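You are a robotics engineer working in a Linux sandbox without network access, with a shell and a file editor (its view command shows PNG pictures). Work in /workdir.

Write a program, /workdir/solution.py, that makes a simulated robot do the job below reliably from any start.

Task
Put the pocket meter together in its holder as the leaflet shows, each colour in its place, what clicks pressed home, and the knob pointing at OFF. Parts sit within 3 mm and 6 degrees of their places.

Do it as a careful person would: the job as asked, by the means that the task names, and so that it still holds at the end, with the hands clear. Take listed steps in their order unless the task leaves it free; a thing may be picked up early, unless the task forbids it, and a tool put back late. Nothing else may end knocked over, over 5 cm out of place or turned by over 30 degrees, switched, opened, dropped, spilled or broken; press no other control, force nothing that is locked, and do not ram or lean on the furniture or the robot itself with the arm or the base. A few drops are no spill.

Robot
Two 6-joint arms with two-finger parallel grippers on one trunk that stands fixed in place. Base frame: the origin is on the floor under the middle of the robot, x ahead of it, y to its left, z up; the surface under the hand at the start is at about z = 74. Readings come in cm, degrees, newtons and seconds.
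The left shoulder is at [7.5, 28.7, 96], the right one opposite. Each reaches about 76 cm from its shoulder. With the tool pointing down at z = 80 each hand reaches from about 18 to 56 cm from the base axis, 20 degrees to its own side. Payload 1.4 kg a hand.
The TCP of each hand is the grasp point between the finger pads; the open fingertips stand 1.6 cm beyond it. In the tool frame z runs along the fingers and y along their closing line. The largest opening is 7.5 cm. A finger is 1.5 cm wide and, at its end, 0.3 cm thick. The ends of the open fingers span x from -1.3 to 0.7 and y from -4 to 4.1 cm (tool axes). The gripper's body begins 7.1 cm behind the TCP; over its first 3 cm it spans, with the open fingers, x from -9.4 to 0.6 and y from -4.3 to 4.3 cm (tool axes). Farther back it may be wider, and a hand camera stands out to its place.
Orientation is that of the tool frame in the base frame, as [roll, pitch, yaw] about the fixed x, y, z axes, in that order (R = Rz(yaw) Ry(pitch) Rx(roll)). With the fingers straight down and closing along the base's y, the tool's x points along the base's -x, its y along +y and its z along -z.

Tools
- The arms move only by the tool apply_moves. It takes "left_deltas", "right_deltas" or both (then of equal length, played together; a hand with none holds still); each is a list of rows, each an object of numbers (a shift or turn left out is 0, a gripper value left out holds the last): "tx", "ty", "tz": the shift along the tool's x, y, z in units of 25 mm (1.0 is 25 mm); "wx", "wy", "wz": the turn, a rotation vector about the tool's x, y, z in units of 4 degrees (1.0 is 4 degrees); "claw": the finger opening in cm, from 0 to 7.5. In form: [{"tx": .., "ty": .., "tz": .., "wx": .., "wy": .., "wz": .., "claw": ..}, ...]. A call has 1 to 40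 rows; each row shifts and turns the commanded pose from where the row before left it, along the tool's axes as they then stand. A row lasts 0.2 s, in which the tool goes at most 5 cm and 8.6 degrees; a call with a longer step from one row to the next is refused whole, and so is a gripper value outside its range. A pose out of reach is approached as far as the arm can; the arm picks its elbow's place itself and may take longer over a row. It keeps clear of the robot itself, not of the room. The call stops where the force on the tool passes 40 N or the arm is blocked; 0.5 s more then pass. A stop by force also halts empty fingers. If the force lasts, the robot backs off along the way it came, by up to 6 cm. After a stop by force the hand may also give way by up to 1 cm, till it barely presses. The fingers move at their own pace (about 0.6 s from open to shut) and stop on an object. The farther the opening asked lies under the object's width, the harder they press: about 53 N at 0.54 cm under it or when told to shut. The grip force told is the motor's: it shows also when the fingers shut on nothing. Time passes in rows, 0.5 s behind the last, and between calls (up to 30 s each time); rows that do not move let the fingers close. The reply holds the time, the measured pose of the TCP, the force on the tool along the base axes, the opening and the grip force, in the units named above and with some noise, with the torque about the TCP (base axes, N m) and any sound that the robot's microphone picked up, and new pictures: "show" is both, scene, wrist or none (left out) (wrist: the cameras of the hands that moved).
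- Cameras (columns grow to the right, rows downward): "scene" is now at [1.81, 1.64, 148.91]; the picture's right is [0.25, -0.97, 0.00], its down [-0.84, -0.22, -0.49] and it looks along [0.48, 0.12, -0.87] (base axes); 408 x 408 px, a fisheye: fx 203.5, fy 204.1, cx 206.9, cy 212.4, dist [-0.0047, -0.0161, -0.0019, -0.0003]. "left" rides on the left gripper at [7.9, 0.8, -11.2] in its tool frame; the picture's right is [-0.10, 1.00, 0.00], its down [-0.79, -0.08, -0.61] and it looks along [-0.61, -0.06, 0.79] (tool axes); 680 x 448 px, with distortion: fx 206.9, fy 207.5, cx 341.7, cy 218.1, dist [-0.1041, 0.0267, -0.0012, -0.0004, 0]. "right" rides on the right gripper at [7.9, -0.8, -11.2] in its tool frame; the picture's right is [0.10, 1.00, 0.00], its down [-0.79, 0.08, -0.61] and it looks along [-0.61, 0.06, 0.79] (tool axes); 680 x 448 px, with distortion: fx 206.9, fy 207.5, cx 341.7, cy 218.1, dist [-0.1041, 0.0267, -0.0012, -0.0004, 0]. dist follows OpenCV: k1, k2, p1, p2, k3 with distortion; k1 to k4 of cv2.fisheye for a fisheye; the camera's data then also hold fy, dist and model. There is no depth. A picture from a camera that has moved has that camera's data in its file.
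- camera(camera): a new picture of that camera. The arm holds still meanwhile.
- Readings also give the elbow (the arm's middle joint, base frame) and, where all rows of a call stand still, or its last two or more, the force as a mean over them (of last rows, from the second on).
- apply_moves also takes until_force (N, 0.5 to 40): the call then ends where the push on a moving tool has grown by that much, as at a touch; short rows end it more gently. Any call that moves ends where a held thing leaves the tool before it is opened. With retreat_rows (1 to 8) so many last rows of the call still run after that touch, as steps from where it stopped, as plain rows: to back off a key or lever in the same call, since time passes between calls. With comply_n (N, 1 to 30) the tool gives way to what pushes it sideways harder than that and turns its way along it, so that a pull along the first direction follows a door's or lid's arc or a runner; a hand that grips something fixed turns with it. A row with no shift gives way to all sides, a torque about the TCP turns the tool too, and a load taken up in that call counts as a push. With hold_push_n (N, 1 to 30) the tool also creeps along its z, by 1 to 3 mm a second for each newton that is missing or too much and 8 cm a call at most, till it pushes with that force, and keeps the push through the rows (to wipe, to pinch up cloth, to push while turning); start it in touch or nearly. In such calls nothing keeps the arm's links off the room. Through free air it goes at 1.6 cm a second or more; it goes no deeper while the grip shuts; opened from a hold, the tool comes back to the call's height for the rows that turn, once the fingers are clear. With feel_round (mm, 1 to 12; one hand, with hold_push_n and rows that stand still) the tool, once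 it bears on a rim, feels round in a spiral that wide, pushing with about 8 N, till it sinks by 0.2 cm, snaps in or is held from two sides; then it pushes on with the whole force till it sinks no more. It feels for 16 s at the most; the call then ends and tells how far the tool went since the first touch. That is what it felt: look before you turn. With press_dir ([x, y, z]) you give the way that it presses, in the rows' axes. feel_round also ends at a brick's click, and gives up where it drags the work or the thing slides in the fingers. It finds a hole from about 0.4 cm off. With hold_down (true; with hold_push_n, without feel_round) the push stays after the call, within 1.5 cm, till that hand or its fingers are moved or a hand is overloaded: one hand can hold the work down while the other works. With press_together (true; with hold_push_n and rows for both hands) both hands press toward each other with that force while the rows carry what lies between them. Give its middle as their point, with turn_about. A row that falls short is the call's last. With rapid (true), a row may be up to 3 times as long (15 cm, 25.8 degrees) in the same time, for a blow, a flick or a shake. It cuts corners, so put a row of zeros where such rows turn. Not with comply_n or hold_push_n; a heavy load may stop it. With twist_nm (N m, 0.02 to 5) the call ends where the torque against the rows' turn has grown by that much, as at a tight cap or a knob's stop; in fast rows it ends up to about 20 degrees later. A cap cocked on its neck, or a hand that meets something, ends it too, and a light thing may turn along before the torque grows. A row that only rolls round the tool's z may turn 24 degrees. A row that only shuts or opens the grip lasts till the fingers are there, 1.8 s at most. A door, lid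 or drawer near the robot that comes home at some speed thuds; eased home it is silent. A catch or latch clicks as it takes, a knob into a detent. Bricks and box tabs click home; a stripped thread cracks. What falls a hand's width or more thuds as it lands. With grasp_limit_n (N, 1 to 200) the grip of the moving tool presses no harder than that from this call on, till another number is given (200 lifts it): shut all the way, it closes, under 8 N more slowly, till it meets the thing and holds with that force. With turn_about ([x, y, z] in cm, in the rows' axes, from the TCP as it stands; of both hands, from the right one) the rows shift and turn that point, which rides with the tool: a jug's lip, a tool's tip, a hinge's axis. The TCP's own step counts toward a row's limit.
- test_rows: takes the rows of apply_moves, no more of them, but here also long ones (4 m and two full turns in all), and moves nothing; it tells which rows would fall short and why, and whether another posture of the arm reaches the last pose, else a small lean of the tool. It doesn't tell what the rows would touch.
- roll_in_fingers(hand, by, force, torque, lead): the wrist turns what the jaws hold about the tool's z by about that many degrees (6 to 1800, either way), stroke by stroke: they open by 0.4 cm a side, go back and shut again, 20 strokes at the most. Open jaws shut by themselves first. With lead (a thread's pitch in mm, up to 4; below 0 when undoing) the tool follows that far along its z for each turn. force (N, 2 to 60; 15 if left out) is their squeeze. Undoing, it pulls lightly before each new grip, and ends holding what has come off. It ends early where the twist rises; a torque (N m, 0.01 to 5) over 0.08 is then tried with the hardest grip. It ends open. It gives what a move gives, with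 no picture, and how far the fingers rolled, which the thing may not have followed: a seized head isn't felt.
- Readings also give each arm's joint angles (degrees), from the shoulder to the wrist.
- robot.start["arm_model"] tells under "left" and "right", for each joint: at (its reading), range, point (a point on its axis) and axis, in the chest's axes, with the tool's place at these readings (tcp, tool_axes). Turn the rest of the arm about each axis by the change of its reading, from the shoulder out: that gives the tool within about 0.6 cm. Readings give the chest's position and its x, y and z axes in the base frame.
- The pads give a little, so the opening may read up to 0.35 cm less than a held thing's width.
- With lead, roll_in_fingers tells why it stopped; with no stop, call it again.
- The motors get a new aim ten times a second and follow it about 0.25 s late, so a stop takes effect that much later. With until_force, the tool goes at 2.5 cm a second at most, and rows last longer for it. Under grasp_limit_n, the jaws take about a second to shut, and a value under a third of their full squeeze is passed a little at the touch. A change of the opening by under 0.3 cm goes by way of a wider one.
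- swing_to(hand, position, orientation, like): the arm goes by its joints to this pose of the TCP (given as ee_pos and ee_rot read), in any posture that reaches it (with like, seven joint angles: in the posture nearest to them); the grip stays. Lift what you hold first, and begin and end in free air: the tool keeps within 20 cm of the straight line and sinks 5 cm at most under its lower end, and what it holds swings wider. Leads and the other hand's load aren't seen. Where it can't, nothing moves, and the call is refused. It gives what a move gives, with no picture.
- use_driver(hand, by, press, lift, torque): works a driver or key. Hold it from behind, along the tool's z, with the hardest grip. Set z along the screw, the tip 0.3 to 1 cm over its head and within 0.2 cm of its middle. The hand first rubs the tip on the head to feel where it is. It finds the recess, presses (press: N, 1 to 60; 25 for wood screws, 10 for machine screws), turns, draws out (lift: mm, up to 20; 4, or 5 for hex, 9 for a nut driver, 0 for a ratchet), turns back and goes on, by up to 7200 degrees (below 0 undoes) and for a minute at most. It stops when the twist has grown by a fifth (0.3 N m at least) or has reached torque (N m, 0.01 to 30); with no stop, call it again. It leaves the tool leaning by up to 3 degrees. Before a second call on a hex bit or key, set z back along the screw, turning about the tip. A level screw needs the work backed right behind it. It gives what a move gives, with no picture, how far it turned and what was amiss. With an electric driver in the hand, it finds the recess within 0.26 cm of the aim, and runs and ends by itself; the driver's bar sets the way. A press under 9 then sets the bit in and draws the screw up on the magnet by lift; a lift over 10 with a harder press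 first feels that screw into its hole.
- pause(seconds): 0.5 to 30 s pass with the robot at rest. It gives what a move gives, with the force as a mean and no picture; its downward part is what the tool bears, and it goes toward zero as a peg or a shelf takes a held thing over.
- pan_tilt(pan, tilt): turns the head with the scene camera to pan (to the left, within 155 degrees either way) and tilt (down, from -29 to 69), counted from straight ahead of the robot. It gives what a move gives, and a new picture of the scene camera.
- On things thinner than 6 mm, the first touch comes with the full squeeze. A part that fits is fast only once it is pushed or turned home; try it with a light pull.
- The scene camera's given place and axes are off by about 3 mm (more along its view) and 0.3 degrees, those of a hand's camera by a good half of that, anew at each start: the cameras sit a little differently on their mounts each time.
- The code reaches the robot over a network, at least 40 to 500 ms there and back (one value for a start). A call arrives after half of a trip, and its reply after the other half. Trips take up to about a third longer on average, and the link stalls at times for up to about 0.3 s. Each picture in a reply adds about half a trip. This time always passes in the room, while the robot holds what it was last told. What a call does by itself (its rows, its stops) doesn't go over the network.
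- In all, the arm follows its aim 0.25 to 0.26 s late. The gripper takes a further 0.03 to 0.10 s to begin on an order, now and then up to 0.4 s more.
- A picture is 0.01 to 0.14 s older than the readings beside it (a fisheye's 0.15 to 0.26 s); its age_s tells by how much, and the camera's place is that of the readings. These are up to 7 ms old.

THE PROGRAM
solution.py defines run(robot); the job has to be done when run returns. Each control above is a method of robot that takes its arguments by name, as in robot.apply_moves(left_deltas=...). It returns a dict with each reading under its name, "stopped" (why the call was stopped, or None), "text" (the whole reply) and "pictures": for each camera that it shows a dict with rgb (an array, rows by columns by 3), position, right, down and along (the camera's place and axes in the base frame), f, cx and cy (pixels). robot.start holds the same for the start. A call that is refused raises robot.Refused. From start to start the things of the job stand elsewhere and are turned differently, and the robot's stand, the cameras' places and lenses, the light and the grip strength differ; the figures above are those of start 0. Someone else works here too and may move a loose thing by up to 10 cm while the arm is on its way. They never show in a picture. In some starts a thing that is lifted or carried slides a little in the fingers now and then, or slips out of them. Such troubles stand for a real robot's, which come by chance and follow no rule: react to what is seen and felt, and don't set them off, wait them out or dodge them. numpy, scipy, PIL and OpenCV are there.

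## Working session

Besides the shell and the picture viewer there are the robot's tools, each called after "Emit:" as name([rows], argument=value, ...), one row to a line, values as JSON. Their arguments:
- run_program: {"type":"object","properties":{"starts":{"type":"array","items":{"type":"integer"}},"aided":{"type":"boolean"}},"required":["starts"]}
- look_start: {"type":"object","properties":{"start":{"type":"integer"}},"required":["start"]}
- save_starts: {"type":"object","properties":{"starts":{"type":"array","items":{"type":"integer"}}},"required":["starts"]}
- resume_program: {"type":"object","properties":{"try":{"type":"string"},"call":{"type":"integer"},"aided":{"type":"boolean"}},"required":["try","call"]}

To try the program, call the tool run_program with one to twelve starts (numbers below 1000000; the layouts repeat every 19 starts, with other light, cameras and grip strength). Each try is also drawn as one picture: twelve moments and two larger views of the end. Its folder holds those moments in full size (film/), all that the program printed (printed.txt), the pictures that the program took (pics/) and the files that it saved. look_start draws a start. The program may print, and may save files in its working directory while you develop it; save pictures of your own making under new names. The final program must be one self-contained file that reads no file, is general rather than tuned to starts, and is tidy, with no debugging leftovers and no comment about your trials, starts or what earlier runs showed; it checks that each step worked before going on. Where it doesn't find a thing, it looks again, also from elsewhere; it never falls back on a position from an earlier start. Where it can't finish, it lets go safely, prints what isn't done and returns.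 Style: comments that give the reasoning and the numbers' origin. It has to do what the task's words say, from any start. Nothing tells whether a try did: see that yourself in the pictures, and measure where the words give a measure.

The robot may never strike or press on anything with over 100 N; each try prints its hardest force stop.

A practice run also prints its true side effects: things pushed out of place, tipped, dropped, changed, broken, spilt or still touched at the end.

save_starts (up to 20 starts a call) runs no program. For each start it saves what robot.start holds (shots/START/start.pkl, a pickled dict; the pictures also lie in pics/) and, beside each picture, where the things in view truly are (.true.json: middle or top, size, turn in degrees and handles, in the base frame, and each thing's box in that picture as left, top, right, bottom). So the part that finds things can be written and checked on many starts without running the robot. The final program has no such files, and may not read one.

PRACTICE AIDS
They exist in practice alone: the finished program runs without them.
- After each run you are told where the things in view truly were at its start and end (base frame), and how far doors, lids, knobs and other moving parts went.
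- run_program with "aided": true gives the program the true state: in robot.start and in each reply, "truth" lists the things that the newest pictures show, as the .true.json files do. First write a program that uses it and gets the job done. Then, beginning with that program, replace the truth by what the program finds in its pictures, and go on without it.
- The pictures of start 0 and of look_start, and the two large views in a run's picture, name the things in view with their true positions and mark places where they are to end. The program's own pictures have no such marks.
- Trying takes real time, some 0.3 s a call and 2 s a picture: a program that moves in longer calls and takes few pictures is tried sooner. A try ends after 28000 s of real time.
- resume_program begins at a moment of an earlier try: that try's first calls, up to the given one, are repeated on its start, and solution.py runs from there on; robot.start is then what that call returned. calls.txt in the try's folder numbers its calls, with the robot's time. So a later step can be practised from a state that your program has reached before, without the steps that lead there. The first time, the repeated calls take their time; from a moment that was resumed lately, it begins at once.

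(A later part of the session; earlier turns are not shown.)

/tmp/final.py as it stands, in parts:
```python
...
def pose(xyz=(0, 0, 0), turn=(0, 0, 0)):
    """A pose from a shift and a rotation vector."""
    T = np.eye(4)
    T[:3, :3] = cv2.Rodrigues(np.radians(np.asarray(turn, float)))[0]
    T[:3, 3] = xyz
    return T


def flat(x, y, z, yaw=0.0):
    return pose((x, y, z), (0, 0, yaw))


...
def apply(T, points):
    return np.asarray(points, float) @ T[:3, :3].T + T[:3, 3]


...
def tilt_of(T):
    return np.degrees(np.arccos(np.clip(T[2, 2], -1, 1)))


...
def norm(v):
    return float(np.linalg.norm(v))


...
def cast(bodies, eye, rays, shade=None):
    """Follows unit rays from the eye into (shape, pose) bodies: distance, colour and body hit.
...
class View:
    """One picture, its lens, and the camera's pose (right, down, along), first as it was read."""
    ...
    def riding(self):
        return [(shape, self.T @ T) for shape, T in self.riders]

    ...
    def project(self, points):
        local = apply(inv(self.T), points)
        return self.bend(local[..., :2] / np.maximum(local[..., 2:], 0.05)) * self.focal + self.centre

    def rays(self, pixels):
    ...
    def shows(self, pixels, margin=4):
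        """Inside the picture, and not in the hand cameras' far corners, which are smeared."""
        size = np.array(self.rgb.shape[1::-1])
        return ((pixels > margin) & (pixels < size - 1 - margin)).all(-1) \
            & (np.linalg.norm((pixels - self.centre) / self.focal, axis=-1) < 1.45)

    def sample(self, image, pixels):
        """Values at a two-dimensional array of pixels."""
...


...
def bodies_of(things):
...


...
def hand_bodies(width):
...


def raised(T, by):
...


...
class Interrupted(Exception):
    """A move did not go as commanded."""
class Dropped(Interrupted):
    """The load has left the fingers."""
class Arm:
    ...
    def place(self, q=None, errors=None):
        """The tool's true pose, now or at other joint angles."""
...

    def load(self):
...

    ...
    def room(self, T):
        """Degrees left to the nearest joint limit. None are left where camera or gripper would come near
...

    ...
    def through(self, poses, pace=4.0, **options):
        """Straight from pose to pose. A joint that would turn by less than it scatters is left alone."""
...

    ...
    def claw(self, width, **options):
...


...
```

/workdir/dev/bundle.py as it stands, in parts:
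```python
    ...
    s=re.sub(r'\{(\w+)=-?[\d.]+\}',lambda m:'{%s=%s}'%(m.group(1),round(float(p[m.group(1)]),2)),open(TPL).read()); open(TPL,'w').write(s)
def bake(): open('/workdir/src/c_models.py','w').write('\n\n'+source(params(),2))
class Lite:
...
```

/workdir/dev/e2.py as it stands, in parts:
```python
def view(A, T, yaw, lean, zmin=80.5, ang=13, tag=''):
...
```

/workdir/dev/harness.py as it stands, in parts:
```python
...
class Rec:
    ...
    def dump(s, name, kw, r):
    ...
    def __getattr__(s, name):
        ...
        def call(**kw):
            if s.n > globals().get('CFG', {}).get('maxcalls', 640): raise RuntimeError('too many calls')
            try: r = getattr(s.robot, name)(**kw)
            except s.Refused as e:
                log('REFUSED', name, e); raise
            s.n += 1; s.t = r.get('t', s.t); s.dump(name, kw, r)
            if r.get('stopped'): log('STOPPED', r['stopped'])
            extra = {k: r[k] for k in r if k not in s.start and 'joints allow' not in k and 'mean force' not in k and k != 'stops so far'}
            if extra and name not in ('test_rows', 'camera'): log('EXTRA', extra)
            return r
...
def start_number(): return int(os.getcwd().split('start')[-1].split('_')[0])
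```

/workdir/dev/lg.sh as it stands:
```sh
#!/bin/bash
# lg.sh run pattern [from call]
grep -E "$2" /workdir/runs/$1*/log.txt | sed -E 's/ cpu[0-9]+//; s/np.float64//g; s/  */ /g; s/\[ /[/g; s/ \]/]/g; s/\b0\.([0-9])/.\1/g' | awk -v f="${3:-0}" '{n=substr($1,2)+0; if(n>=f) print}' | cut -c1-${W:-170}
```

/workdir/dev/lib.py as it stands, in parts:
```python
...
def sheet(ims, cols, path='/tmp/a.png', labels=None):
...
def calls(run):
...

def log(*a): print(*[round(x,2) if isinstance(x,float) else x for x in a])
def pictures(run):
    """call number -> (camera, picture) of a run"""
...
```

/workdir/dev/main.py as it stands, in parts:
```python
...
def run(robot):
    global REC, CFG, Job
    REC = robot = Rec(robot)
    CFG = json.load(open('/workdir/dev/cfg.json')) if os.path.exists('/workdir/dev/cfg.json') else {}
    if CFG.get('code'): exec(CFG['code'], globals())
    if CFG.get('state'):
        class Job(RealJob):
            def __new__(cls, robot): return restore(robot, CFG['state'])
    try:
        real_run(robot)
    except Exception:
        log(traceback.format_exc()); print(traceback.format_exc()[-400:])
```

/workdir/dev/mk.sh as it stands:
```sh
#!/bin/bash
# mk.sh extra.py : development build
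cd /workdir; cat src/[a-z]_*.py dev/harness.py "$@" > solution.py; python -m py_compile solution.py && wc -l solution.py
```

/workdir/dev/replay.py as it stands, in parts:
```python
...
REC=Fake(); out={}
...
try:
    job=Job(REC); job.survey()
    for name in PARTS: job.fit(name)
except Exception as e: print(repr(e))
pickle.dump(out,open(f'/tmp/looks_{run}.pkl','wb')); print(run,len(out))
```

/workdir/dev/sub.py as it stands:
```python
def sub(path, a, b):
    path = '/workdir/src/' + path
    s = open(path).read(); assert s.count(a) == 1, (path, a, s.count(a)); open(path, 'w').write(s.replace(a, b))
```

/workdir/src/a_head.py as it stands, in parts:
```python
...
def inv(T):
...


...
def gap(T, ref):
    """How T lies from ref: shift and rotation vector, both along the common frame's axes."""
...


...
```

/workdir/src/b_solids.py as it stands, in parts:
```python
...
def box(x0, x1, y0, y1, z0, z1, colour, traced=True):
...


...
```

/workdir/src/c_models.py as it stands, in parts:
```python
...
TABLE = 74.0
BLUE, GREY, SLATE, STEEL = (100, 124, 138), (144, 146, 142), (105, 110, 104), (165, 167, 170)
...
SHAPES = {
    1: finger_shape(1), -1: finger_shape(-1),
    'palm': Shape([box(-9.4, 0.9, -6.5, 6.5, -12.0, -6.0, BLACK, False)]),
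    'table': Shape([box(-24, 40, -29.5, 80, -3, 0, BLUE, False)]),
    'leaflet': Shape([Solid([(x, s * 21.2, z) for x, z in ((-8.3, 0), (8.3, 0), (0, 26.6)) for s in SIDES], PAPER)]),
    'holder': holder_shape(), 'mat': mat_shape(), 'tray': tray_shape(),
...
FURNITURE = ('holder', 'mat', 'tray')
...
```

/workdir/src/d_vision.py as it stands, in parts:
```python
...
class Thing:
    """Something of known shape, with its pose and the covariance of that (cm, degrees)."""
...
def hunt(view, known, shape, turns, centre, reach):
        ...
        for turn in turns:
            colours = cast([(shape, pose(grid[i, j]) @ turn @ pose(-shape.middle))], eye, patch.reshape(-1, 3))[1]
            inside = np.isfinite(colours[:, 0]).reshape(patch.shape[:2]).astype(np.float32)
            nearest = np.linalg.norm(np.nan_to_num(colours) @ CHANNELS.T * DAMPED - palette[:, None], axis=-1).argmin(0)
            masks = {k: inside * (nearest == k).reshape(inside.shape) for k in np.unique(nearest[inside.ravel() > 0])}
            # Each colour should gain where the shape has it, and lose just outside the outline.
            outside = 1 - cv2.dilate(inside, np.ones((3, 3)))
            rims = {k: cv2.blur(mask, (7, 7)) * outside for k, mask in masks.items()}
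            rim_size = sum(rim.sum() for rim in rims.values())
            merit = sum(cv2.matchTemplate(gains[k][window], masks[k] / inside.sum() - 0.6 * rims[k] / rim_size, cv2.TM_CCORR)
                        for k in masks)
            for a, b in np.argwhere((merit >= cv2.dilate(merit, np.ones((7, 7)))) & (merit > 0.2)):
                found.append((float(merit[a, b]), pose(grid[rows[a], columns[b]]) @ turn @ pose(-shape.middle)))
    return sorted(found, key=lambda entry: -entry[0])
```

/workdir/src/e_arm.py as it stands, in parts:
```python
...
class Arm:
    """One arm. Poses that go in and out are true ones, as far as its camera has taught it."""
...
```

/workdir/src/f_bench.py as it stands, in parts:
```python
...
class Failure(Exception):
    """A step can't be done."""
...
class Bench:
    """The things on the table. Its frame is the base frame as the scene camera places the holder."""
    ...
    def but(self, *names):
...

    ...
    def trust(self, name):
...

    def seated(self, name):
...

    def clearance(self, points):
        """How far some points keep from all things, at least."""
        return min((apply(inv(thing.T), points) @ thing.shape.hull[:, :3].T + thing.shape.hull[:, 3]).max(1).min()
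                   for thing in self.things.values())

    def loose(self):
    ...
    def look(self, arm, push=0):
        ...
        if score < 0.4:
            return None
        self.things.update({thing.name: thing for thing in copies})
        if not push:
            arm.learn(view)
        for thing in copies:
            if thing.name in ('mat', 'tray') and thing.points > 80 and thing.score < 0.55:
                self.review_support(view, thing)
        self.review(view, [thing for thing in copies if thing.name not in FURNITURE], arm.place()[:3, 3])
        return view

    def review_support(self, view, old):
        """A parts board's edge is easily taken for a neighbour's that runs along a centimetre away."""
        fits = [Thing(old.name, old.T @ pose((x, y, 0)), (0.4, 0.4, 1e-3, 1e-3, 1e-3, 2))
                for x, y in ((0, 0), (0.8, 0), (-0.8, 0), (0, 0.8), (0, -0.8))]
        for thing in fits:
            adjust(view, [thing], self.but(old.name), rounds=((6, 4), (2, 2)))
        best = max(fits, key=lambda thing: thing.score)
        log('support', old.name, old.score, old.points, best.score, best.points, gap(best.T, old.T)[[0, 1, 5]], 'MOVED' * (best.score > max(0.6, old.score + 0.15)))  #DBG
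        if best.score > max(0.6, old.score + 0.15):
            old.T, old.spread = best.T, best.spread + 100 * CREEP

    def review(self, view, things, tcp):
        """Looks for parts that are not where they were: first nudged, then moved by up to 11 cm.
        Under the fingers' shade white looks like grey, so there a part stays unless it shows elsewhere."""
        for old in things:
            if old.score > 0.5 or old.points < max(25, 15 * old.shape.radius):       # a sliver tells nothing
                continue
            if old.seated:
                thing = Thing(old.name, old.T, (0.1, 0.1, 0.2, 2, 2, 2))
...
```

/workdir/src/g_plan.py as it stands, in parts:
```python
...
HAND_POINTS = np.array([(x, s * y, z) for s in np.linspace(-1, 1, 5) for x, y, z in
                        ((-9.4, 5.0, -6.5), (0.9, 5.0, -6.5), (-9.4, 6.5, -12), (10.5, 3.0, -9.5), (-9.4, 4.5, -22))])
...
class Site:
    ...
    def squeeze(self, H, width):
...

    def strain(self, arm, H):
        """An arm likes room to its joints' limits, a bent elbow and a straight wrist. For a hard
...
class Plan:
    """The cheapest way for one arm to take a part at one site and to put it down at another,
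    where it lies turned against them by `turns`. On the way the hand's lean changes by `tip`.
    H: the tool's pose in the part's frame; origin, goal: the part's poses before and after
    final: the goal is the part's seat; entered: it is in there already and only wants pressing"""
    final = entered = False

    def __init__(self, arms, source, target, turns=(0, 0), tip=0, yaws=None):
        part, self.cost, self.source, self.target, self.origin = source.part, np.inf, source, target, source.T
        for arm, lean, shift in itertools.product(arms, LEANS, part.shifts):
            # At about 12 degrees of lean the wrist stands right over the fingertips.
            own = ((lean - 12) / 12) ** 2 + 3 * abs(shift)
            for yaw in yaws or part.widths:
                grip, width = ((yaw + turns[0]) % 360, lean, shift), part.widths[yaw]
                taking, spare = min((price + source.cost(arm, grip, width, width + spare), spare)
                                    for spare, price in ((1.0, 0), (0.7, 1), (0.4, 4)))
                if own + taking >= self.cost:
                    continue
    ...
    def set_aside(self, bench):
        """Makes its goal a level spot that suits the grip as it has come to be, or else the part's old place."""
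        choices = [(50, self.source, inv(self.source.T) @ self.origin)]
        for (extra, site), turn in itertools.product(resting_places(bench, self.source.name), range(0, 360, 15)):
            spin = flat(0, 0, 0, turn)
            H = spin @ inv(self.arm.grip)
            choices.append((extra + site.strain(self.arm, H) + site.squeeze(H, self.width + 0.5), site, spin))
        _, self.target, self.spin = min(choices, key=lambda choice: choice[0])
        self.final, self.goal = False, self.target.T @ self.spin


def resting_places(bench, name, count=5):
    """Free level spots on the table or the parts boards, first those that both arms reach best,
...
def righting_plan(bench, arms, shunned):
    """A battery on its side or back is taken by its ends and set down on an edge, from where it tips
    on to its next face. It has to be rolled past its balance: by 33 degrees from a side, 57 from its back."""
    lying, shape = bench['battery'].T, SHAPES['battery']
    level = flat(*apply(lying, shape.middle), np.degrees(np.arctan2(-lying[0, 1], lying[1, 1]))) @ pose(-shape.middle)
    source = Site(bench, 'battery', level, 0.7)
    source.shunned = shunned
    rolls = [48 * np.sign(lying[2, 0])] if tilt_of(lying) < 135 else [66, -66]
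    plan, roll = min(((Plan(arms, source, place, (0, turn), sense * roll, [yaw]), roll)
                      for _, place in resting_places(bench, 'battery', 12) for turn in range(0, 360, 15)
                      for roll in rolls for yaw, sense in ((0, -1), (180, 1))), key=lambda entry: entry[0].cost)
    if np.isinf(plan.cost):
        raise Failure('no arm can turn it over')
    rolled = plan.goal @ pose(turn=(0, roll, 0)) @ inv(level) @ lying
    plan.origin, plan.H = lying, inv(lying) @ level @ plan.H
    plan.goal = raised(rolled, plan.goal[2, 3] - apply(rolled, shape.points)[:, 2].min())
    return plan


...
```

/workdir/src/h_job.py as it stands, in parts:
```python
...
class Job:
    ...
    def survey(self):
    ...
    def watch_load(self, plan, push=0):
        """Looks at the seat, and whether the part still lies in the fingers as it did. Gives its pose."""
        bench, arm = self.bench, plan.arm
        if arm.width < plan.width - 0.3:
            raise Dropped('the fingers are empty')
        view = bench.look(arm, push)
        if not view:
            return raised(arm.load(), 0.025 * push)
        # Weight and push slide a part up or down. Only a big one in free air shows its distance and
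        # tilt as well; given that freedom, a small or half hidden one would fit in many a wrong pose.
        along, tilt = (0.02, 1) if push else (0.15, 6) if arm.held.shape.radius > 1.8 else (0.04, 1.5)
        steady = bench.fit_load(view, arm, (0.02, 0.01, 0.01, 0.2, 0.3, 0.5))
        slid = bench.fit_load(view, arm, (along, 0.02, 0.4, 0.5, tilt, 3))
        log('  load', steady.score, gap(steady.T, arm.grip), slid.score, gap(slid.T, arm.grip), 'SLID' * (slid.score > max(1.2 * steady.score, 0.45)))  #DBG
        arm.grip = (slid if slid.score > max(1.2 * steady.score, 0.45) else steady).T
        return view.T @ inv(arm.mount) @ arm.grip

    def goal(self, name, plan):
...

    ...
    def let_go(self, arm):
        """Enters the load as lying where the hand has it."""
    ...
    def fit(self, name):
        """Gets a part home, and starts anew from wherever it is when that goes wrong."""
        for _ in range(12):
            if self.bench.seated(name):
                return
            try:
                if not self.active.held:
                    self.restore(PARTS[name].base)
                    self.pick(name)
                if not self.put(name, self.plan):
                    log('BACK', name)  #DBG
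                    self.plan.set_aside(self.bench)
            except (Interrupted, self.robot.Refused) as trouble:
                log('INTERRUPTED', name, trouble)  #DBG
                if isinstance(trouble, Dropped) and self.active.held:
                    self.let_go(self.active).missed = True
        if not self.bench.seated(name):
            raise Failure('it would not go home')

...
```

```bash
cd /workdir && python - <<'EOF'
exec(open('dev/sub.py').read())
sub('c_models.py',"box(-24, 40, -29.5, 80, -3, 0, BLUE, False)","box(-24, 40, -29.5, 80, -3, 0, BLUE, False)")
sub('f_bench.py','''        """How far some points keep from all things, at least."""
        return min((apply(inv(thing.T), points) @ thing.shape.hull[:, :3].T + thing.shape.hull[:, 3]).max(1).min()
                   for thing in self.things.values())
''','''        """How far some points keep from the table's level and from all things, at least."""
        return min(points[:, 2].min() - TABLE,
                   *[(apply(inv(thing.T), points) @ thing.shape.hull[:, :3].T + thing.shape.hull[:, 3]).max(1).min()
                     for thing in self.things.values()])
''')
sub('d_vision.py',"rim_size = sum(rim.sum() for rim in rims.values())","rim_size = max(sum(rim.sum() for rim in rims.values()), 1)")
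sub('h_job.py','''        if arm.width < plan.width - 0.3:
            raise Dropped('the fingers are empty')
''','''        if arm.width < 0.25:        # half of what the thinnest part reads
            raise Dropped('the fingers are empty')
        if arm.width < plan.width - 0.3:
            plan.width = arm.width
            plan.set_aside(bench)
            raise Interrupted('the part has turned in the fingers')
''')
sub('h_job.py','''                if isinstance(trouble, Dropped) and self.active.held:
                    self.let_go(self.active).missed = True
''','''                if self.active.held and isinstance(trouble, Dropped):
                    self.let_go(self.active).missed = True
                elif self.active.held:
                    self.plan.setbacks += 1
                    if self.plan.setbacks == 2:     # something is in the way
                        self.plan.set_aside(self.bench)
''')
sub('g_plan.py','''    final = entered = False

    def __init__(self, arms, source, target, turns=(0, 0), tip=0, yaws=None):
''','''    final = entered = False
    setbacks = 0

    def __init__(self, arms, source, target, turns=(0, 0), tip=0, yaws=None):
''')
sub('g_plan.py','''        """Makes its goal a level spot that suits the grip as it has come to be, or else the part's old place."""''','''        """Makes its goal another level spot that suits the grip as it has come to be, or else the part's old place."""''')
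sub('g_plan.py','''            H = spin @ inv(self.arm.grip)
            choices.append((extra + site.strain(self.arm, H) + site.squeeze(H, self.width + 0.5), site, spin))
''','''            H = spin @ inv(self.arm.grip)
            if norm(gap(site.T, self.target.T)[:2]) > 3:
                choices.append((extra + site.strain(self.arm, H) + site.squeeze(H, self.width + 0.5), site, spin))
''')
sub('g_plan.py',"self.final, self.goal = False, self.target.T @ self.spin","self.final = self.entered = False\n        self.goal, self.setbacks = self.target.T @ self.spin, 0")
EOF
cat > dev/t_right.py <<'EOF'
# righting plans from saved states
exec(open('/workdir/dev/lib.py').read())
import time
for p in sorted(glob.glob('/workdir/runs/03[2-7]*/state_battery.pkl'),key=lambda p:int(p.split('start')[1].split('/')[0])%19):
    lay=int(p.split('start')[1].split('/')[0])%19
    if lay==globals().get('done'): continue
    done=lay
    n,things,arms,active=pickle.load(open(p,'rb')); b=Bench(); b.things={}
    for k,d in things.items(): t=Thing(k,d['T']); t.__dict__.update(d); b.things[k]=t
    A=[]
    for d in arms: a=Arm.__new__(Arm); a.__dict__.update(d); A.append(a)
    T=b['battery'].T; T=flat(*T[:2,3],74.8,np.degrees(np.arctan2(-T[0,1],T[1,1]))); o=[]
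    for M in (pose((-.84,0,1.31),(0,90,0)),pose((.84,0,1.31),(0,-90,0)),pose((0,0,1.68),(0,180,0))):
        b['battery'].T=T@M; t0=time.time()
        try:
            pl=righting_plan(b,A,[]); o.append(f"{pl.arm.side[0]} c{pl.cost:.0f} lean {tilt_of(T@M@pl.H@pose(turn=(180,0,0))):.0f}/{pl.grip[1]} tilt {tilt_of(pl.goal):.0f} room {pl.arm.room(pl.goal@pl.H):.0f} cl {b.clearance(apply(pl.goal@pl.H,HAND_POINTS)):.1f} {time.time()-t0:.0f}s")
        except Failure: o.append('FAIL')
    print(lay,' | '.join(o),flush=True)
EOF
export OMP_NUM_THREADS=1 OPENBLAS_NUM_THREADS=1; timeout 500 python dev/t_right.py
```

```text
0 r c3 lean 0/0 tilt 42 room 46 cl 1.7 2s | r c1 lean 16/16 tilt 42 room 23 cl 2.5 2s | r c4 lean 30/30 tilt 114 room 18 cl 2.1 3s
1 l c2 lean 24/24 tilt 42 room 23 cl 1.7 1s | r c4 lean 0/0 tilt 42 room 45 cl 1.7 1s | l c3 lean 30/30 tilt 114 room 18 cl 0.9 2s
2 r c5 lean 0/0 tilt 42 room 49 cl 1.7 1s | l c3 lean 24/24 tilt 42 room 21 cl 1.7 1s | r c6 lean 30/30 tilt 114 room 25 cl 2.4 2s
4 r c2 lean 0/0 tilt 42 room 12 cl 1.7 2s | r c2 lean 16/16 tilt 42 room 27 cl 1.7 1s | r c5 lean 24/24 tilt 114 room 47 cl 1.7 3s
5 FAIL | r c11 lean 41/41 tilt 42 room 31 cl 5.8 1s | r c11 lean 41/41 tilt 114 room 18 cl 2.2 1s
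7 FAIL | r c1 lean 16/16 tilt 42 room 22 cl 2.4 1s | r c4 lean 30/30 tilt 114 room 18 cl 1.7 2s
8 FAIL | l c3 lean 24/24 tilt 42 room 23 cl 1.7 1s | l c4 lean 30/30 tilt 114 room 19 cl 2.1 1s
9 FAIL | l c1 lean 24/24 tilt 42 room 27 cl 1.7 1s | l c4 lean 30/30 tilt 114 room 33 cl 0.9 1s
11 FAIL | r c2 lean 24/24 tilt 42 room 24 cl 1.7 1s | r c4 lean 30/30 tilt 114 room 19 cl 2.1 1s
13 FAIL | r c6 lean 36/36 tilt 42 room 27 cl 4.4 1s | r c6 lean 36/36 tilt 114 room 20 cl 3.3 1s
15 l c1 lean 16/16 tilt 42 room 21 cl 0.8 1s | FAIL | l c3 lean 30/30 tilt 114 room 22 cl 1.3 1s
17 FAIL | r c3 lean 30/30 tilt 42 room 27 cl 2.9 1s | r c4 lean 30/30 tilt 114 room 22 cl 2.1 1s
```

```bash
cd /workdir && python - <<'EOF'
exec(open('dev/sub.py').read())
sub('g_plan.py','''    rolls = [48 * np.sign(lying[2, 0])] if tilt_of(lying) < 135 else [66, -66]
    plan, roll = min(((Plan(arms, source, place, (0, turn), sense * roll, [yaw]), roll)
                      for _, place in resting_places(bench, 'battery', 12) for turn in range(0, 360, 15)
                      for roll in rolls for yaw, sense in ((0, -1), (180, 1))), key=lambda entry: entry[0].cost)
    if np.isinf(plan.cost):
        raise Failure('no arm can turn it over')
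    rolled = plan.goal @ pose(turn=(0, roll, 0)) @ inv(level) @ lying
    plan.origin, plan.H = lying, inv(lying) @ level @ plan.H
    plan.goal = raised(rolled, plan.goal[2, 3] - apply(rolled, shape.points)[:, 2].min())
    return plan
''','''    wanted = [48 * np.sign(lying[2, 0])] if tilt_of(lying) < 135 else [66, -66]
    # Where no arm can roll it, it is first carried as it lies to the middle of their reach.
    for rolls, count in ((wanted, 12), ([0], 3)):
        plan, roll = min(((Plan(arms, source, place, (0, turn), sense * roll, [yaw]), roll)
                          for _, place in resting_places(bench, 'battery', count) for turn in range(0, 360, 15)
                          for roll in rolls for yaw, sense in ((0, -1), (180, 1))), key=lambda entry: entry[0].cost)
        if np.isfinite(plan.cost):
            rolled = plan.goal @ pose(turn=(0, roll, 0)) @ inv(level) @ lying
            plan.origin, plan.H = lying, inv(lying) @ level @ plan.H
            plan.goal = raised(rolled, plan.goal[2, 3] - apply(rolled, shape.points)[:, 2].min())
            return plan
    raise Failure('no arm can turn it over')
''')
EOF
bash dev/mk.sh dev/main.py
```

```text
2018 solution.py
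```

Emit:
run_program(starts=[186,249,258], aided=true)

```text
start 186: the program ran to its end; ended at 219 s after 124 calls; force stops 0; side effects: none; picture: runs/038_start186/film.png
truly, at the start (base frame, cm): meter board middle [38.6, 24.6, 77.1], turned -107.0 degrees; display block middle [39.9, -10.4, 75.5], turned -154.0 degrees; switch rotor middle [49.0, -5.6, 75.5], turned -95.0 degrees; block battery middle [48.0, 4.6, 75.6], turned 41.0 degrees; white fuse middle [32.7, -2.4, 75.9], turned -81.0 degrees; orange fuse middle [32.0, 1.5, 75.9], turned -81.0 degrees; white button middle [35.2, -4.6, 75.5], turned 64.0 degrees; black button middle [50.5, -1.0, 75.5], turned 140.0 degrees; meter front shell middle [41.1, 32.9, 75.7], turned -107.0 degrees; range knob middle [40.2, -4.7, 75.9], turned 145.0 degrees; black socket collar middle [36.3, 0.0, 75.3], turned 20.0 degrees; red socket collar middle [44.8, -1.9, 75.3], turned -52.0 degrees; remote control middle [34.5, -55.5, 74.8], turned -88.0 degrees; parts board middle [39.9, 28.9, 74.9], turned -107.0 degrees; folded grey t-shirt middle [46.9, -33.7, 76.9], turned -89.0 degrees; folded grey t-shirt middle [47.6, -33.4, 74.9], turned -91.0 degrees
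truly, at the end (base frame, cm): meter board middle [38.6, 24.6, 77.1], turned -107.0 degrees; display block middle [39.9, -10.4, 75.5], turned -154.0 degrees; switch rotor middle [49.0, -5.6, 75.5], turned -95.0 degrees; block battery middle [45.4, 13.1, 75.6], turned -90.0 degrees; orange fuse middle [32.0, 1.5, 75.9], turned -81.0 degrees; white button middle [35.2, -4.6, 75.5], turned 64.0 degrees; black button middle [50.5, -1.0, 75.5], turned 140.0 degrees; meter front shell middle [41.1, 32.9, 75.7], turned -107.0 degrees; range knob middle [40.2, -4.7, 75.9], turned 145.0 degrees; black socket collar middle [36.3, 0.0, 75.3], turned 20.0 degrees; red socket collar middle [44.8, -1.9, 75.3], turned -52.0 degrees; remote control middle [34.5, -55.5, 74.8], turned -88.0 degrees; folded grey t-shirt middle [46.9, -33.7, 76.9], turned -89.0 degrees; parts board middle [39.9, 28.9, 74.9], turned -107.0 degrees; folded grey t-shirt middle [47.6, -33.4, 74.9], turned -91.0 degrees; mended tuner middle [50.4, -55.0, 74.9], turned -2.0 degrees
Stopped at board: upto.
Not in place: board, white fuse, orange fuse, white button, black button, rotor, display, front shell, knob, black collar, red collar.

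start 249: the program ran to its end; ended at 197 s after 97 calls; force stops 0; side effects: none; picture: runs/038_start249/film.png
truly, at the start (base frame, cm): meter board middle [31.8, 20.7, 77.1], turned -87.0 degrees; display block middle [41.6, -15.8, 76.1], turned 21.0 degrees; switch rotor middle [41.3, -3.0, 75.5], turned 38.0 degrees; block battery middle [46.0, -5.2, 75.6], turned -92.0 degrees; white fuse middle [29.5, -7.5, 75.9], turned -92.0 degrees; orange fuse middle [29.6, -3.5, 75.9], turned -92.0 degrees; white button middle [32.8, -18.2, 75.5], turned 70.0 degrees; black button middle [33.4, -6.3, 75.5], turned 87.0 degrees; meter front shell middle [31.4, 29.4, 75.7], turned -87.0 degrees; range knob middle [39.1, -9.1, 75.9], turned -126.0 degrees; black socket collar middle [32.8, -13.5, 75.3], turned 59.0 degrees; red socket collar middle [34.1, -10.0, 75.3], turned -92.0 degrees; meter back shell middle [38.5, 8.0, 75.8], turned -90.0 degrees; parts board middle [37.6, -9.7, 75.0], turned -92.0 degrees; parts board middle [31.6, 25.2, 74.9], turned -87.0 degrees; folded grey t-shirt middle [36.9, -38.7, 76.9], turned -89.0 degrees
truly, at the end (base frame, cm): meter board middle [31.8, 20.7, 77.1], turned -87.0 degrees; display block middle [41.6, -15.8, 76.1], turned 21.0 degrees; switch rotor middle [41.2, -3.0, 75.5], turned 39.0 degrees; block battery middle [35.5, 8.0, 75.6], turned -90.0 degrees; white fuse middle [29.5, -7.5, 75.9], turned -92.0 degrees; white button middle [32.8, -18.2, 75.5], turned 70.0 degrees; black button middle [33.4, -6.3, 75.5], turned 87.0 degrees; meter front shell middle [31.4, 29.4, 75.7], turned -87.0 degrees; range knob middle [39.0, -9.6, 75.9], turned -129.0 degrees; black socket collar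 middle [32.8, -13.5, 75.3], turned 59.0 degrees; red socket collar middle [34.1, -10.0, 75.3], turned -92.0 degrees; folded grey t-shirt middle [36.9, -38.7, 76.9], turned -89.0 degrees; remote control middle [24.5, -60.5, 74.8], turned -88.0 degrees; folded grey t-shirt middle [37.6, -38.4, 74.9], turned -91.0 degrees; mended tuner middle [40.3, -60.0, 74.9], turned -2.0 degrees; parts board middle [31.6, 25.2, 74.9], turned -87.0 degrees
Stopped at board: upto.
Not in place: board, white fuse, orange fuse, white button, black button, rotor, display, front shell, knob, black collar, red collar.

start 258: the program ran to its end; ended at 220 s after 104 calls; force stops 0; side effects: none; picture: runs/038_start258/film.png
truly, at the start (base frame, cm): meter board middle [50.1, 8.2, 77.1], turned -97.0 degrees; display block middle [50.9, -25.8, 76.0], turned 103.0 degrees; switch rotor middle [51.1, -13.4, 75.5], turned -97.0 degrees; block battery middle [57.3, -14.3, 75.6], turned -97.0 degrees; white fuse middle [40.6, -15.0, 75.9], turned -97.0 degrees; orange fuse middle [41.2, -11.1, 75.9], turned -97.0 degrees; white button middle [41.4, -23.8, 75.5], turned -150.0 degrees; black button middle [49.9, -19.9, 75.5], turned 103.0 degrees; meter front shell middle [51.1, 16.9, 75.7], turned -97.0 degrees; range knob middle [45.6, -17.4, 75.9], turned 120.0 degrees; black socket collar middle [38.5, -24.7, 75.3], turned 79.0 degrees; red socket collar middle [40.6, -20.1, 75.3], turned -163.0 degrees; parts board middle [50.6, 12.7, 74.9], turned -97.0 degrees; meter back shell middle [48.5, -2.0, 75.8], turned -90.0 degrees; parts board middle [48.5, -18.1, 75.0], turned -97.0 degrees; folded grey t-shirt middle [46.9, -48.7, 76.9], turned -89.0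 degrees
truly, at the end (base frame, cm): meter board middle [50.1, 8.2, 77.1], turned -97.0 degrees; display block middle [50.9, -25.8, 76.0], turned 103.0 degrees; switch rotor middle [51.1, -13.4, 75.5], turned -97.0 degrees; block battery middle [45.5, -2.0, 75.7], turned -90.0 degrees; white fuse middle [40.6, -15.0, 75.9], turned -97.0 degrees; orange fuse middle [41.2, -11.1, 75.9], turned -97.0 degrees; white button middle [41.4, -23.8, 75.5], turned -150.0 degrees; black button middle [49.9, -19.9, 75.5], turned 103.0 degrees; meter front shell middle [51.1, 16.9, 75.7], turned -97.0 degrees; range knob middle [45.6, -17.4, 75.9], turned 120.0 degrees; black socket collar middle [38.5, -24.7, 75.3], turned 79.0 degrees; red socket collar middle [40.6, -20.1, 75.3], turned -163.0 degrees; folded grey t-shirt middle [46.9, -48.7, 76.9], turned -89.0 degrees; folded grey t-shirt middle [47.6, -48.4, 74.9], turned -91.0 degrees; remote control middle [34.5, -70.5, 74.8], turned -88.0 degrees; mended tuner middle [50.4, -70.0, 74.9], turned -2.0 degrees
Stopped at board: upto.
Not in place: board, white fuse, orange fuse, white button, black button, rotor, display, front shell, knob, black collar, red collar.
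```

```bash
cd /workdir && export OMP_NUM_THREADS=1 OPENBLAS_NUM_THREADS=1; for s in 186 249 258; do W=120 dev/lg.sh 038_start$s 'PLAN|shut|STOPP|find battery|recall|review battery|toppled b|press|BACK|  in ' 17 | sed -E 's/\[\[.*//; s/array.*//' ; echo; done; python - <<'EOF'
exec(open('/workdir/dev/lib.py').read())
ims=[];lab=[]
for s in (186,249,258):
    run=f'038_start{s}'; P=pictures(run); cs=calls(run); L=open(f'/workdir/runs/{run}/log.txt').read()
    ns=[min(n for n in P if n>int(m[1])) for m in re.finditer(r'\[(\d+) .*PLAN',L)][1:][-3:]+[max(P)]
    ns=[ns[0]]*(4-len(ns))+ns
    for n in ns:
        t=[t for t in cs[n][3]['truth'] if t['name']=='block battery']
        ims.append(cv2.resize(P[n][1]['rgb'][::-1,::-1][235:345,285:395],(300,300),interpolation=cv2.INTER_CUBIC)); lab.append(f"{s}/{n} tilt {t[0]['tilt'] if t else ''}")
sheet(ims,4,labels=lab)
EOF
```

```text
[26 56s] shut 4.79 4.9 20.7
[38 74s] in [-.09 .05 -.07 -.53 .33 .45] [-1.9, 1.9, 2.8] 4.79 False
[41 78s] toppled battery .44 [(.91, 90), (.75, 90), (.43, 0), (.18, 0), (.29, 0), (.16, 0), (.14, 90), (.18, 0), (.91, 9
[41 78s] review battery .43 .92 [.13 -.42 -.43 22.95 5.92 .2]
[41 78s] PLAN battery False ('left', (1.1), 'yaw', 285, 300, 'lean', 16, 1.0, 0, 
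[53 99s] shut 4.8 4.9 20.4
[62 112s] in [-.27 .25 .04 .59 .77 -.04] [-2.1, 1.4, 2.5] 4.8 False
[65 116s] PLAN battery False ('left', (2.9), 'yaw', 299, 270, 'lean', 0, 1.0, 0, 
[68 124s] review battery .36 .85 [-.18 .3 -.84 36.34 20.99 .04]
[68 124s] PLAN battery True ('left', (1.7), 'yaw', 29, 270, 'lean', 8, 1.0, 0, 
[76 138s] shut 2.55 2.62 21.6
[85 156s] in [-.06 -.02 -.03 .37 .83 -.01] [-5.4, 2.3, 3.8] 2.55 False
[86 157s] press7 [-.11 -.04 -.13 .32 .94 -.03] [-1.1, .6, 8.9] 2.55 False
[88 160s] press12 [-.15 -.05 -.22 .25 1.06 .14] [-.4, .8, 14.9] 2.57 False
[89 161s] press17 [-.2 -.02 -.4 .34 1.19 .04] [-.3, -.1, 19.5] 2.58 False
[91 164s] press3 [.27 -.06 -.18 .54 .46 .07] [-10.4, 2.2, 3.0] 2.57 False
[92 166s] press17 [-.09 -.08 -.58 .22 1. .05] [.8, -2.0, 19.1] 2.58 False
[94 169s] press3 [-.55 -.06 -.46 .33 1.89 .13] [7.3, -.7, 5.7] 2.57 False
[95 171s] press17 [-.5 -.04 -.61 .4 1.79 .14] [-.2, .8, 18.1] 2.57 False
[96 172s] press22 [-.36 -.11 -.83 .29 1.55 .03] [.0, .8, 22.5] 2.57 False
[100 178s] PLAN battery True ('left', (2.0), 'yaw', 270, 270, 'lean', 8, 1.0, 0, 
[108 188s] shut 2.61 2.62 21.9
[110 190s] press7 [-.14 -.01 -.17 -.31 .29 .1] [.8, .1, 10.3] 2.61 False
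[111 192s] press12 [-.2 -.02 -.22 -.37 .41 .1] [.3, .3, 14.2] 2.61 False
[112 194s] press17 [-.22 -.02 -.28 -.34 .47 .09] [-.6, -.6, 19.1] 2.61 False
[114 197s] press3 [.28 -.06 -.05 -.25 -.53 .13] [-10.1, 1.1, 5.3] 2.61 False
[115 199s] press17 [-.08 -.08 -.29 -.5 .17 .1] [-.6, -1.7, 19.3] 2.58 False
[117 202s] press3 [-.54 -.02 -.15 -.28 1.08 .09] [7.2, -.1, 6.3] 2.58 False
[118 204s] press17 [-.45 -.06 -.31 -.34 .93 .1] [-.4, .6, 18.8] 2.58 False
[119 205s] press22 [-.52 -.03 -.96 -.34 .98 .1] [1.3, -.3, 20.9] 2.59 False

[27 63s] shut 4.79 4.9 21.1
[36 80s] in [-.01 0. -.11 .79 -.1 -.29] [-2.4, -.8, 2.7] 4.79 False
[39 84s] toppled battery .41 [(.86, 90), (.59, 90), (.23, 0), (.24, 0)]
[39 84s] review battery .35 .87 [-.33 -1.25 -.47 150.1 -40.46 .6]
[39 84s] PLAN battery False ('left', (3.8), 'yaw', 75, 330, 'lean', -6, 1.0, 0, 
[47 99s] shut 4.81 4.9 21.6
[58 120s] in [0. .03 -.15 -.09 -.04 -.32] [-1.3, 1.6, 2.8] 4.81 False
[61 124s] toppled battery .21 [(.35, 0)]
[61 124s] review battery .23 .8 [-.18 .25 -.87 -25.18 -32.83 11.9]
[61 124s] PLAN battery True ('right', (.6), 'yaw', 59, 90, 'lean', 8, 1.0, 0, 
[72 152s] shut 2.59 2.62 20.5
[89 179s] in [.02 -.04 .4 -.27 .09 -.03] [-1.9, -2.9, 6.0] 2.59 False
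[90 181s] press7 [-.07 -.04 .11 -.27 .38 -0.] [-.3, -.6, 8.9] 2.59 False
[92 183s] press12 [-.08 -.05 -.36 -.4 .44 -.12] [2.6, 1.9, 14.1] 2.59 True

[20 48s] PLAN battery False ('right', (4.2), 'yaw', 353, 105, 'lean', 30, 1.0, 0, 
[35 75s] shut 4.75 4.9 20.8
[46 97s] in [-.07 -.06 -.08 -.41 .8 -.28] [-1.0, -2.1, 1.0] 4.76 False
[49 101s] toppled battery .37 [(.79, 90), (.5, 90), (.41, 0), (.17, 0), (.8, 90), (.17, 0), (.26, 0), (.18, 0), (.11, 0)
[49 101s] review battery .37 .81 [.38 -1.17 -.48 150.1 42.3 2.99]
[49 101s] PLAN battery False ('left', (.8), 'yaw', 286, 285, 'lean', 16, 1.0, 0, 
[59 132s] shut 4.81 4.9 21.5
[68 148s] in [-.05 .04 -.09 -.25 -.04 .58] [-.4, .9, 1.3] 4.81 False
[71 152s] toppled battery .28 [(.82, 0), (.54, 90), (.82, 0), (.83, 0), (.41, 0), (.43, 90), (.21, 90)]
[71 152s] review battery .27 .83 [.06 -.28 -.84 40.34 11.4 .63]
[71 152s] PLAN battery True ('left', (1.6), 'yaw', 14, 270, 'lean', 16, 1.0, 0, 
[78 168s] shut 2.57 2.62 21.4
[96 201s] in [-.09 -.07 .33 .69 1.04 .07] [-4.8, 3.8, 5.7] 2.57 False
[97 203s] press7 [-.12 .01 .07 .95 1.15 .09] [-2.3, .6, 8.9] 2.57 False
[99 206s] press12 [-.16 .01 -.42 1.08 1.33 .22] [-2.6, 2.3, 12.8] 2.57 True
```

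View /tmp/a.png

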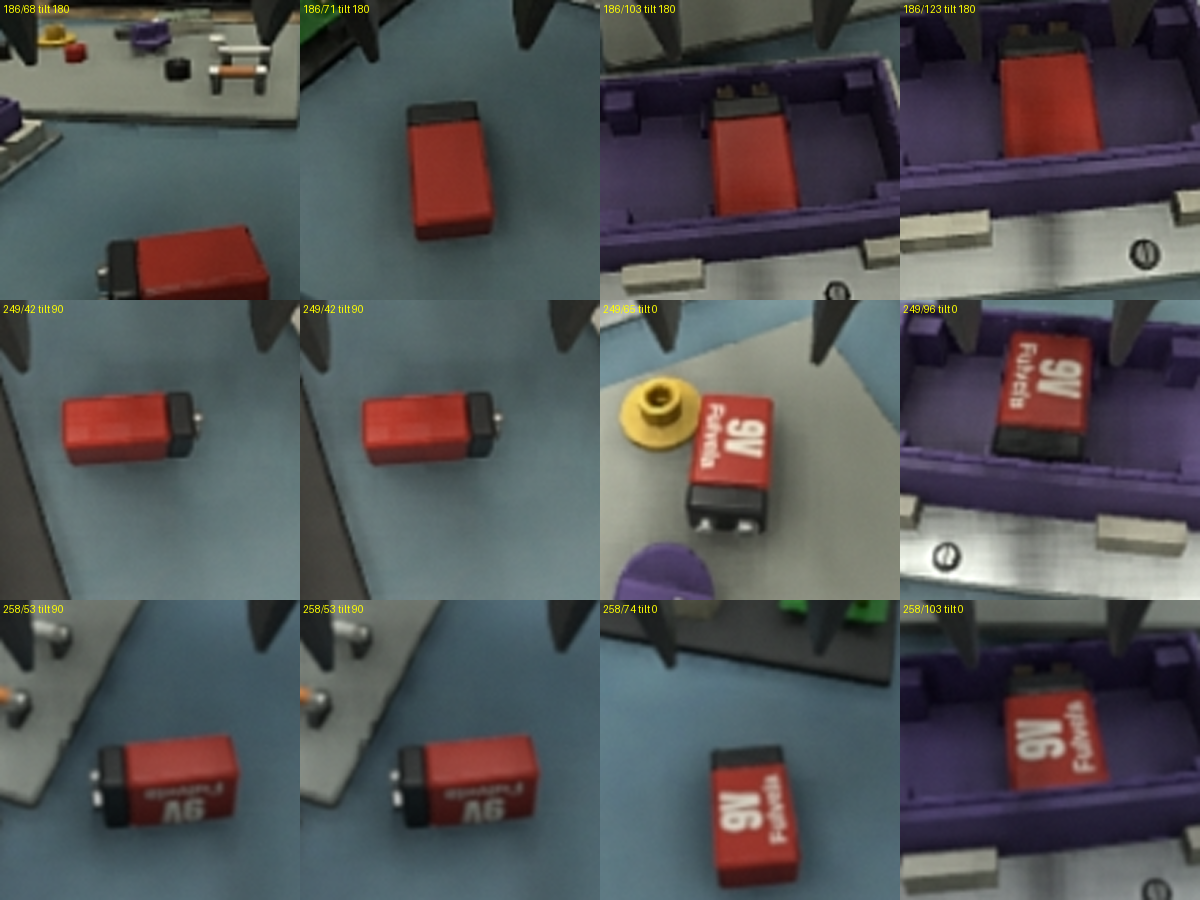

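```bash
cd /workdir && export OMP_NUM_THREADS=1 OPENBLAS_NUM_THREADS=1; python - <<'EOF'
s=open('dev/replay.py').read()
if 'FLIP' not in s:
    s=s.replace("job=Job(REC); job.survey()\n","job=Job(REC); job.survey()\n    if os.environ.get('FLIP'): t=job.bench['battery']; t.T=t.T@pose((0,0,1.68),(0,180,0))\n")
    open('dev/replay.py','w').write(s)
EOF
(for s in 186 249; do FLIP=1 python dev/replay.py 038_start$s; done) & (FLIP=1 python dev/replay.py 038_start258; SRC=/workdir/old/src036 UPTO=28 python dev/replay.py 036_start186); wait
cat > dev/t_label.py <<'EOF'
exec(open('/workdir/dev/lib.py').read())
for p in sorted(glob.glob('/tmp/looks_0[23]*.pkl')):
    L=pickle.load(open(p,'rb')); o=[]
    for n,l in L.items():
        if 'battery' not in l['things'] or (l['things']['battery'][1] and '038' not in p): continue
        v=View({**l['pic'],'rgb':l['rgb']}); v.T=l['T']; v.riders=[(s,inv(l['mount'])@T) for s,T in hand_bodies(l['width'])]
        T=l['things']['battery'][0]; eye=v.T[:3,3]; e=apply(inv(T),eye)-SHAPES['battery'].middle
        pts=apply(T,[(x,y,1.68*(e[2]>0)) for x in np.linspace(-.9,.9,12) for y in np.linspace(-.7,2,16)])
        d=np.linalg.norm(pts-eye,axis=1); px=v.project(pts)
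        ok=v.shows(px)&(cast([(SHAPES[k],X) for k,(X,_) in l['things'].items() if k!='battery']+v.riding(),eye,(pts-eye)/d[:,None])[0]>d)
        size=abs(e[2])/norm(e)**2*207*1.8
        if ok.mean()<.7 or size<5: continue
        c=v.sample(v.rgb,px[None])[0,ok]; r=c[:,1]/(c[:,0]+1); o.append(f'{n}:{size:.0f}px {np.ptp(np.percentile(r,(10,90))):.2f}')
    print(p[11:-4],' '.join(o).replace(' 0.',' .')[:330])
EOF
python dev/t_label.py
```

```text
IndexError('list index out of range')
038_start186 33
IndexError('list index out of range')
038_start258 32
AssertionError((28, 'camera', 'camera'))
036_start186 8
IndexError('list index out of range')
038_start249 30
025_start165 14:7px .57 16:10px .56 18:13px .55 20:10px .41
026_start154 14:7px .58 16:11px .54
028_start163 18:7px .43 20:11px .51 22:14px .54 24:13px .49
028_start166 14:7px .46 16:11px .51 18:16px .56 20:17px .49
029_start182 
031_start205 16:7px .51 18:10px .58 21:17px .57 23:19px .62
032_start209 14:10px .52 16:14px .44 19:16px .55 21:17px .60
032_start213 14:7px .58 16:10px .60
035_start209 14:10px .49 16:14px .44
035_start214 18:8px .49 20:11px .54 24:22px .61 27:14px .57 29:14px .49
035_start216 14:7px .50 16:11px .50
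035_start241 14:7px .48 16:10px .52
035_start255 14:7px .53 16:11px .53 20:14px .56 22:13px .56
035_start264 14:7px .54 17:14px .54 19:12px .52
036_start186 14:7px .46 16:10px .51 20:16px .56 22:18px .58
036_start224 18:7px .43
036_start243 14:7px .54 16:10px .54
036_start249 14:7px .59 16:10px .59
036_start251 14:7px .57 16:10px .57
038_start186 14:7px .44 16:10px .50 20:14px .57 22:13px .50 44:10px .03 46:16px .04 65:15px .17 68:12px .02 71:16px .01 73:19px .07 100:18px .04 103:16px .10 105:19px .03 123:18px .05
038_start249 14:7px .58 16:10px .57 20:15px .55 22:14px .41 42:5px .17 44:10px .06 61:12px .48 65:16px .52 67:18px .56 96:17px .53
038_start258 18:7px .50 20:11px .53 23:15px .55 25:13px .43 53:10px .59 55:17px .63 71:19px .42 74:15px .56 76:17px .59 103:17px .57
```

```bash
cd /workdir && python - <<'EOF'
exec(open('dev/sub.py').read())
sub('f_bench.py','''        self.review(view, [thing for thing in copies if thing.name not in FURNITURE], arm.place()[:3, 3])
        return view
''','''        self.review(view, [thing for thing in copies if thing.name not in FURNITURE], arm.place()[:3, 3])
        if self.trust('battery') and not self.seated('battery') and self['battery'].score > 0.6:
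            self.read_label(view, self['battery'])
        return view

    def read_label(self, view, battery):
        """Only its label tells the battery's top from its back, and it clicks home with the label up.
        Over the print, green's share of red varies by 0.4 or more; over the back by under 0.2."""
        eye, middle = view.T[:3, 3], battery.shape.middle
        sight = apply(inv(battery.T), eye) - middle
        points = apply(battery.T, [(x, y, 2 * middle[2] * (sight[2] > 0))
                                   for x in np.linspace(-0.9, 0.9, 12) for y in np.linspace(-0.7, 2.0, 16)])
        pixels = view.project(points)
        depth = cast(bodies_of(self.but('battery')) + view.riding(), eye, view.rays(pixels))[0]
        shown = view.shows(pixels) & (depth > np.linalg.norm(points - eye, axis=1))
        if shown.mean() > 0.7 and 1.8 * view.focal[0] * abs(sight[2]) / norm(sight) ** 2 > 6:      # pixels across the print
            red, green, _ = view.sample(view.rgb, pixels[None])[0, shown].T
            if (np.ptp(np.percentile(green / (red + 1), (10, 90))) > 0.3) != (sight[2] > 0):
                log('LABEL flips', tilt_of(battery.T))  #DBG
                battery.T = battery.T @ pose(middle, (0, 180, 0)) @ pose(-middle)
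''')
import json
json.dump({"upto":2,"maxcalls":260,"code":'''
real_grasp = Job.grasp
todo = {'battery', 'board'}
def grasp(job, name, plan):
    ok = real_grasp(job, name, plan)
    if ok and name in todo:
        todo.remove(name); arm = plan.arm
        rng = np.random.default_rng(start_number() + len(name))
        L = arm.load(); turn = (rng.normal(0, 8), rng.choice([-1, 1]) * 33, 0) if name == 'battery' else (rng.normal(0, 5), rng.normal(0, 3), rng.normal(0, 15))
        T = pose((*rng.normal(0, 1.3, 2), 3.5)) @ L @ pose(turn=turn) @ inv(arm.grip)
        arm.through([T], 1.5); arm.claw(7.5); log('INJECTED DROP', name)
        raise Dropped('test')
    return ok
Job.grasp = grasp
'''},open('dev/cfg.json','w'))
EOF
bash dev/mk.sh dev/main.py
```

```text
2036 solution.py
```

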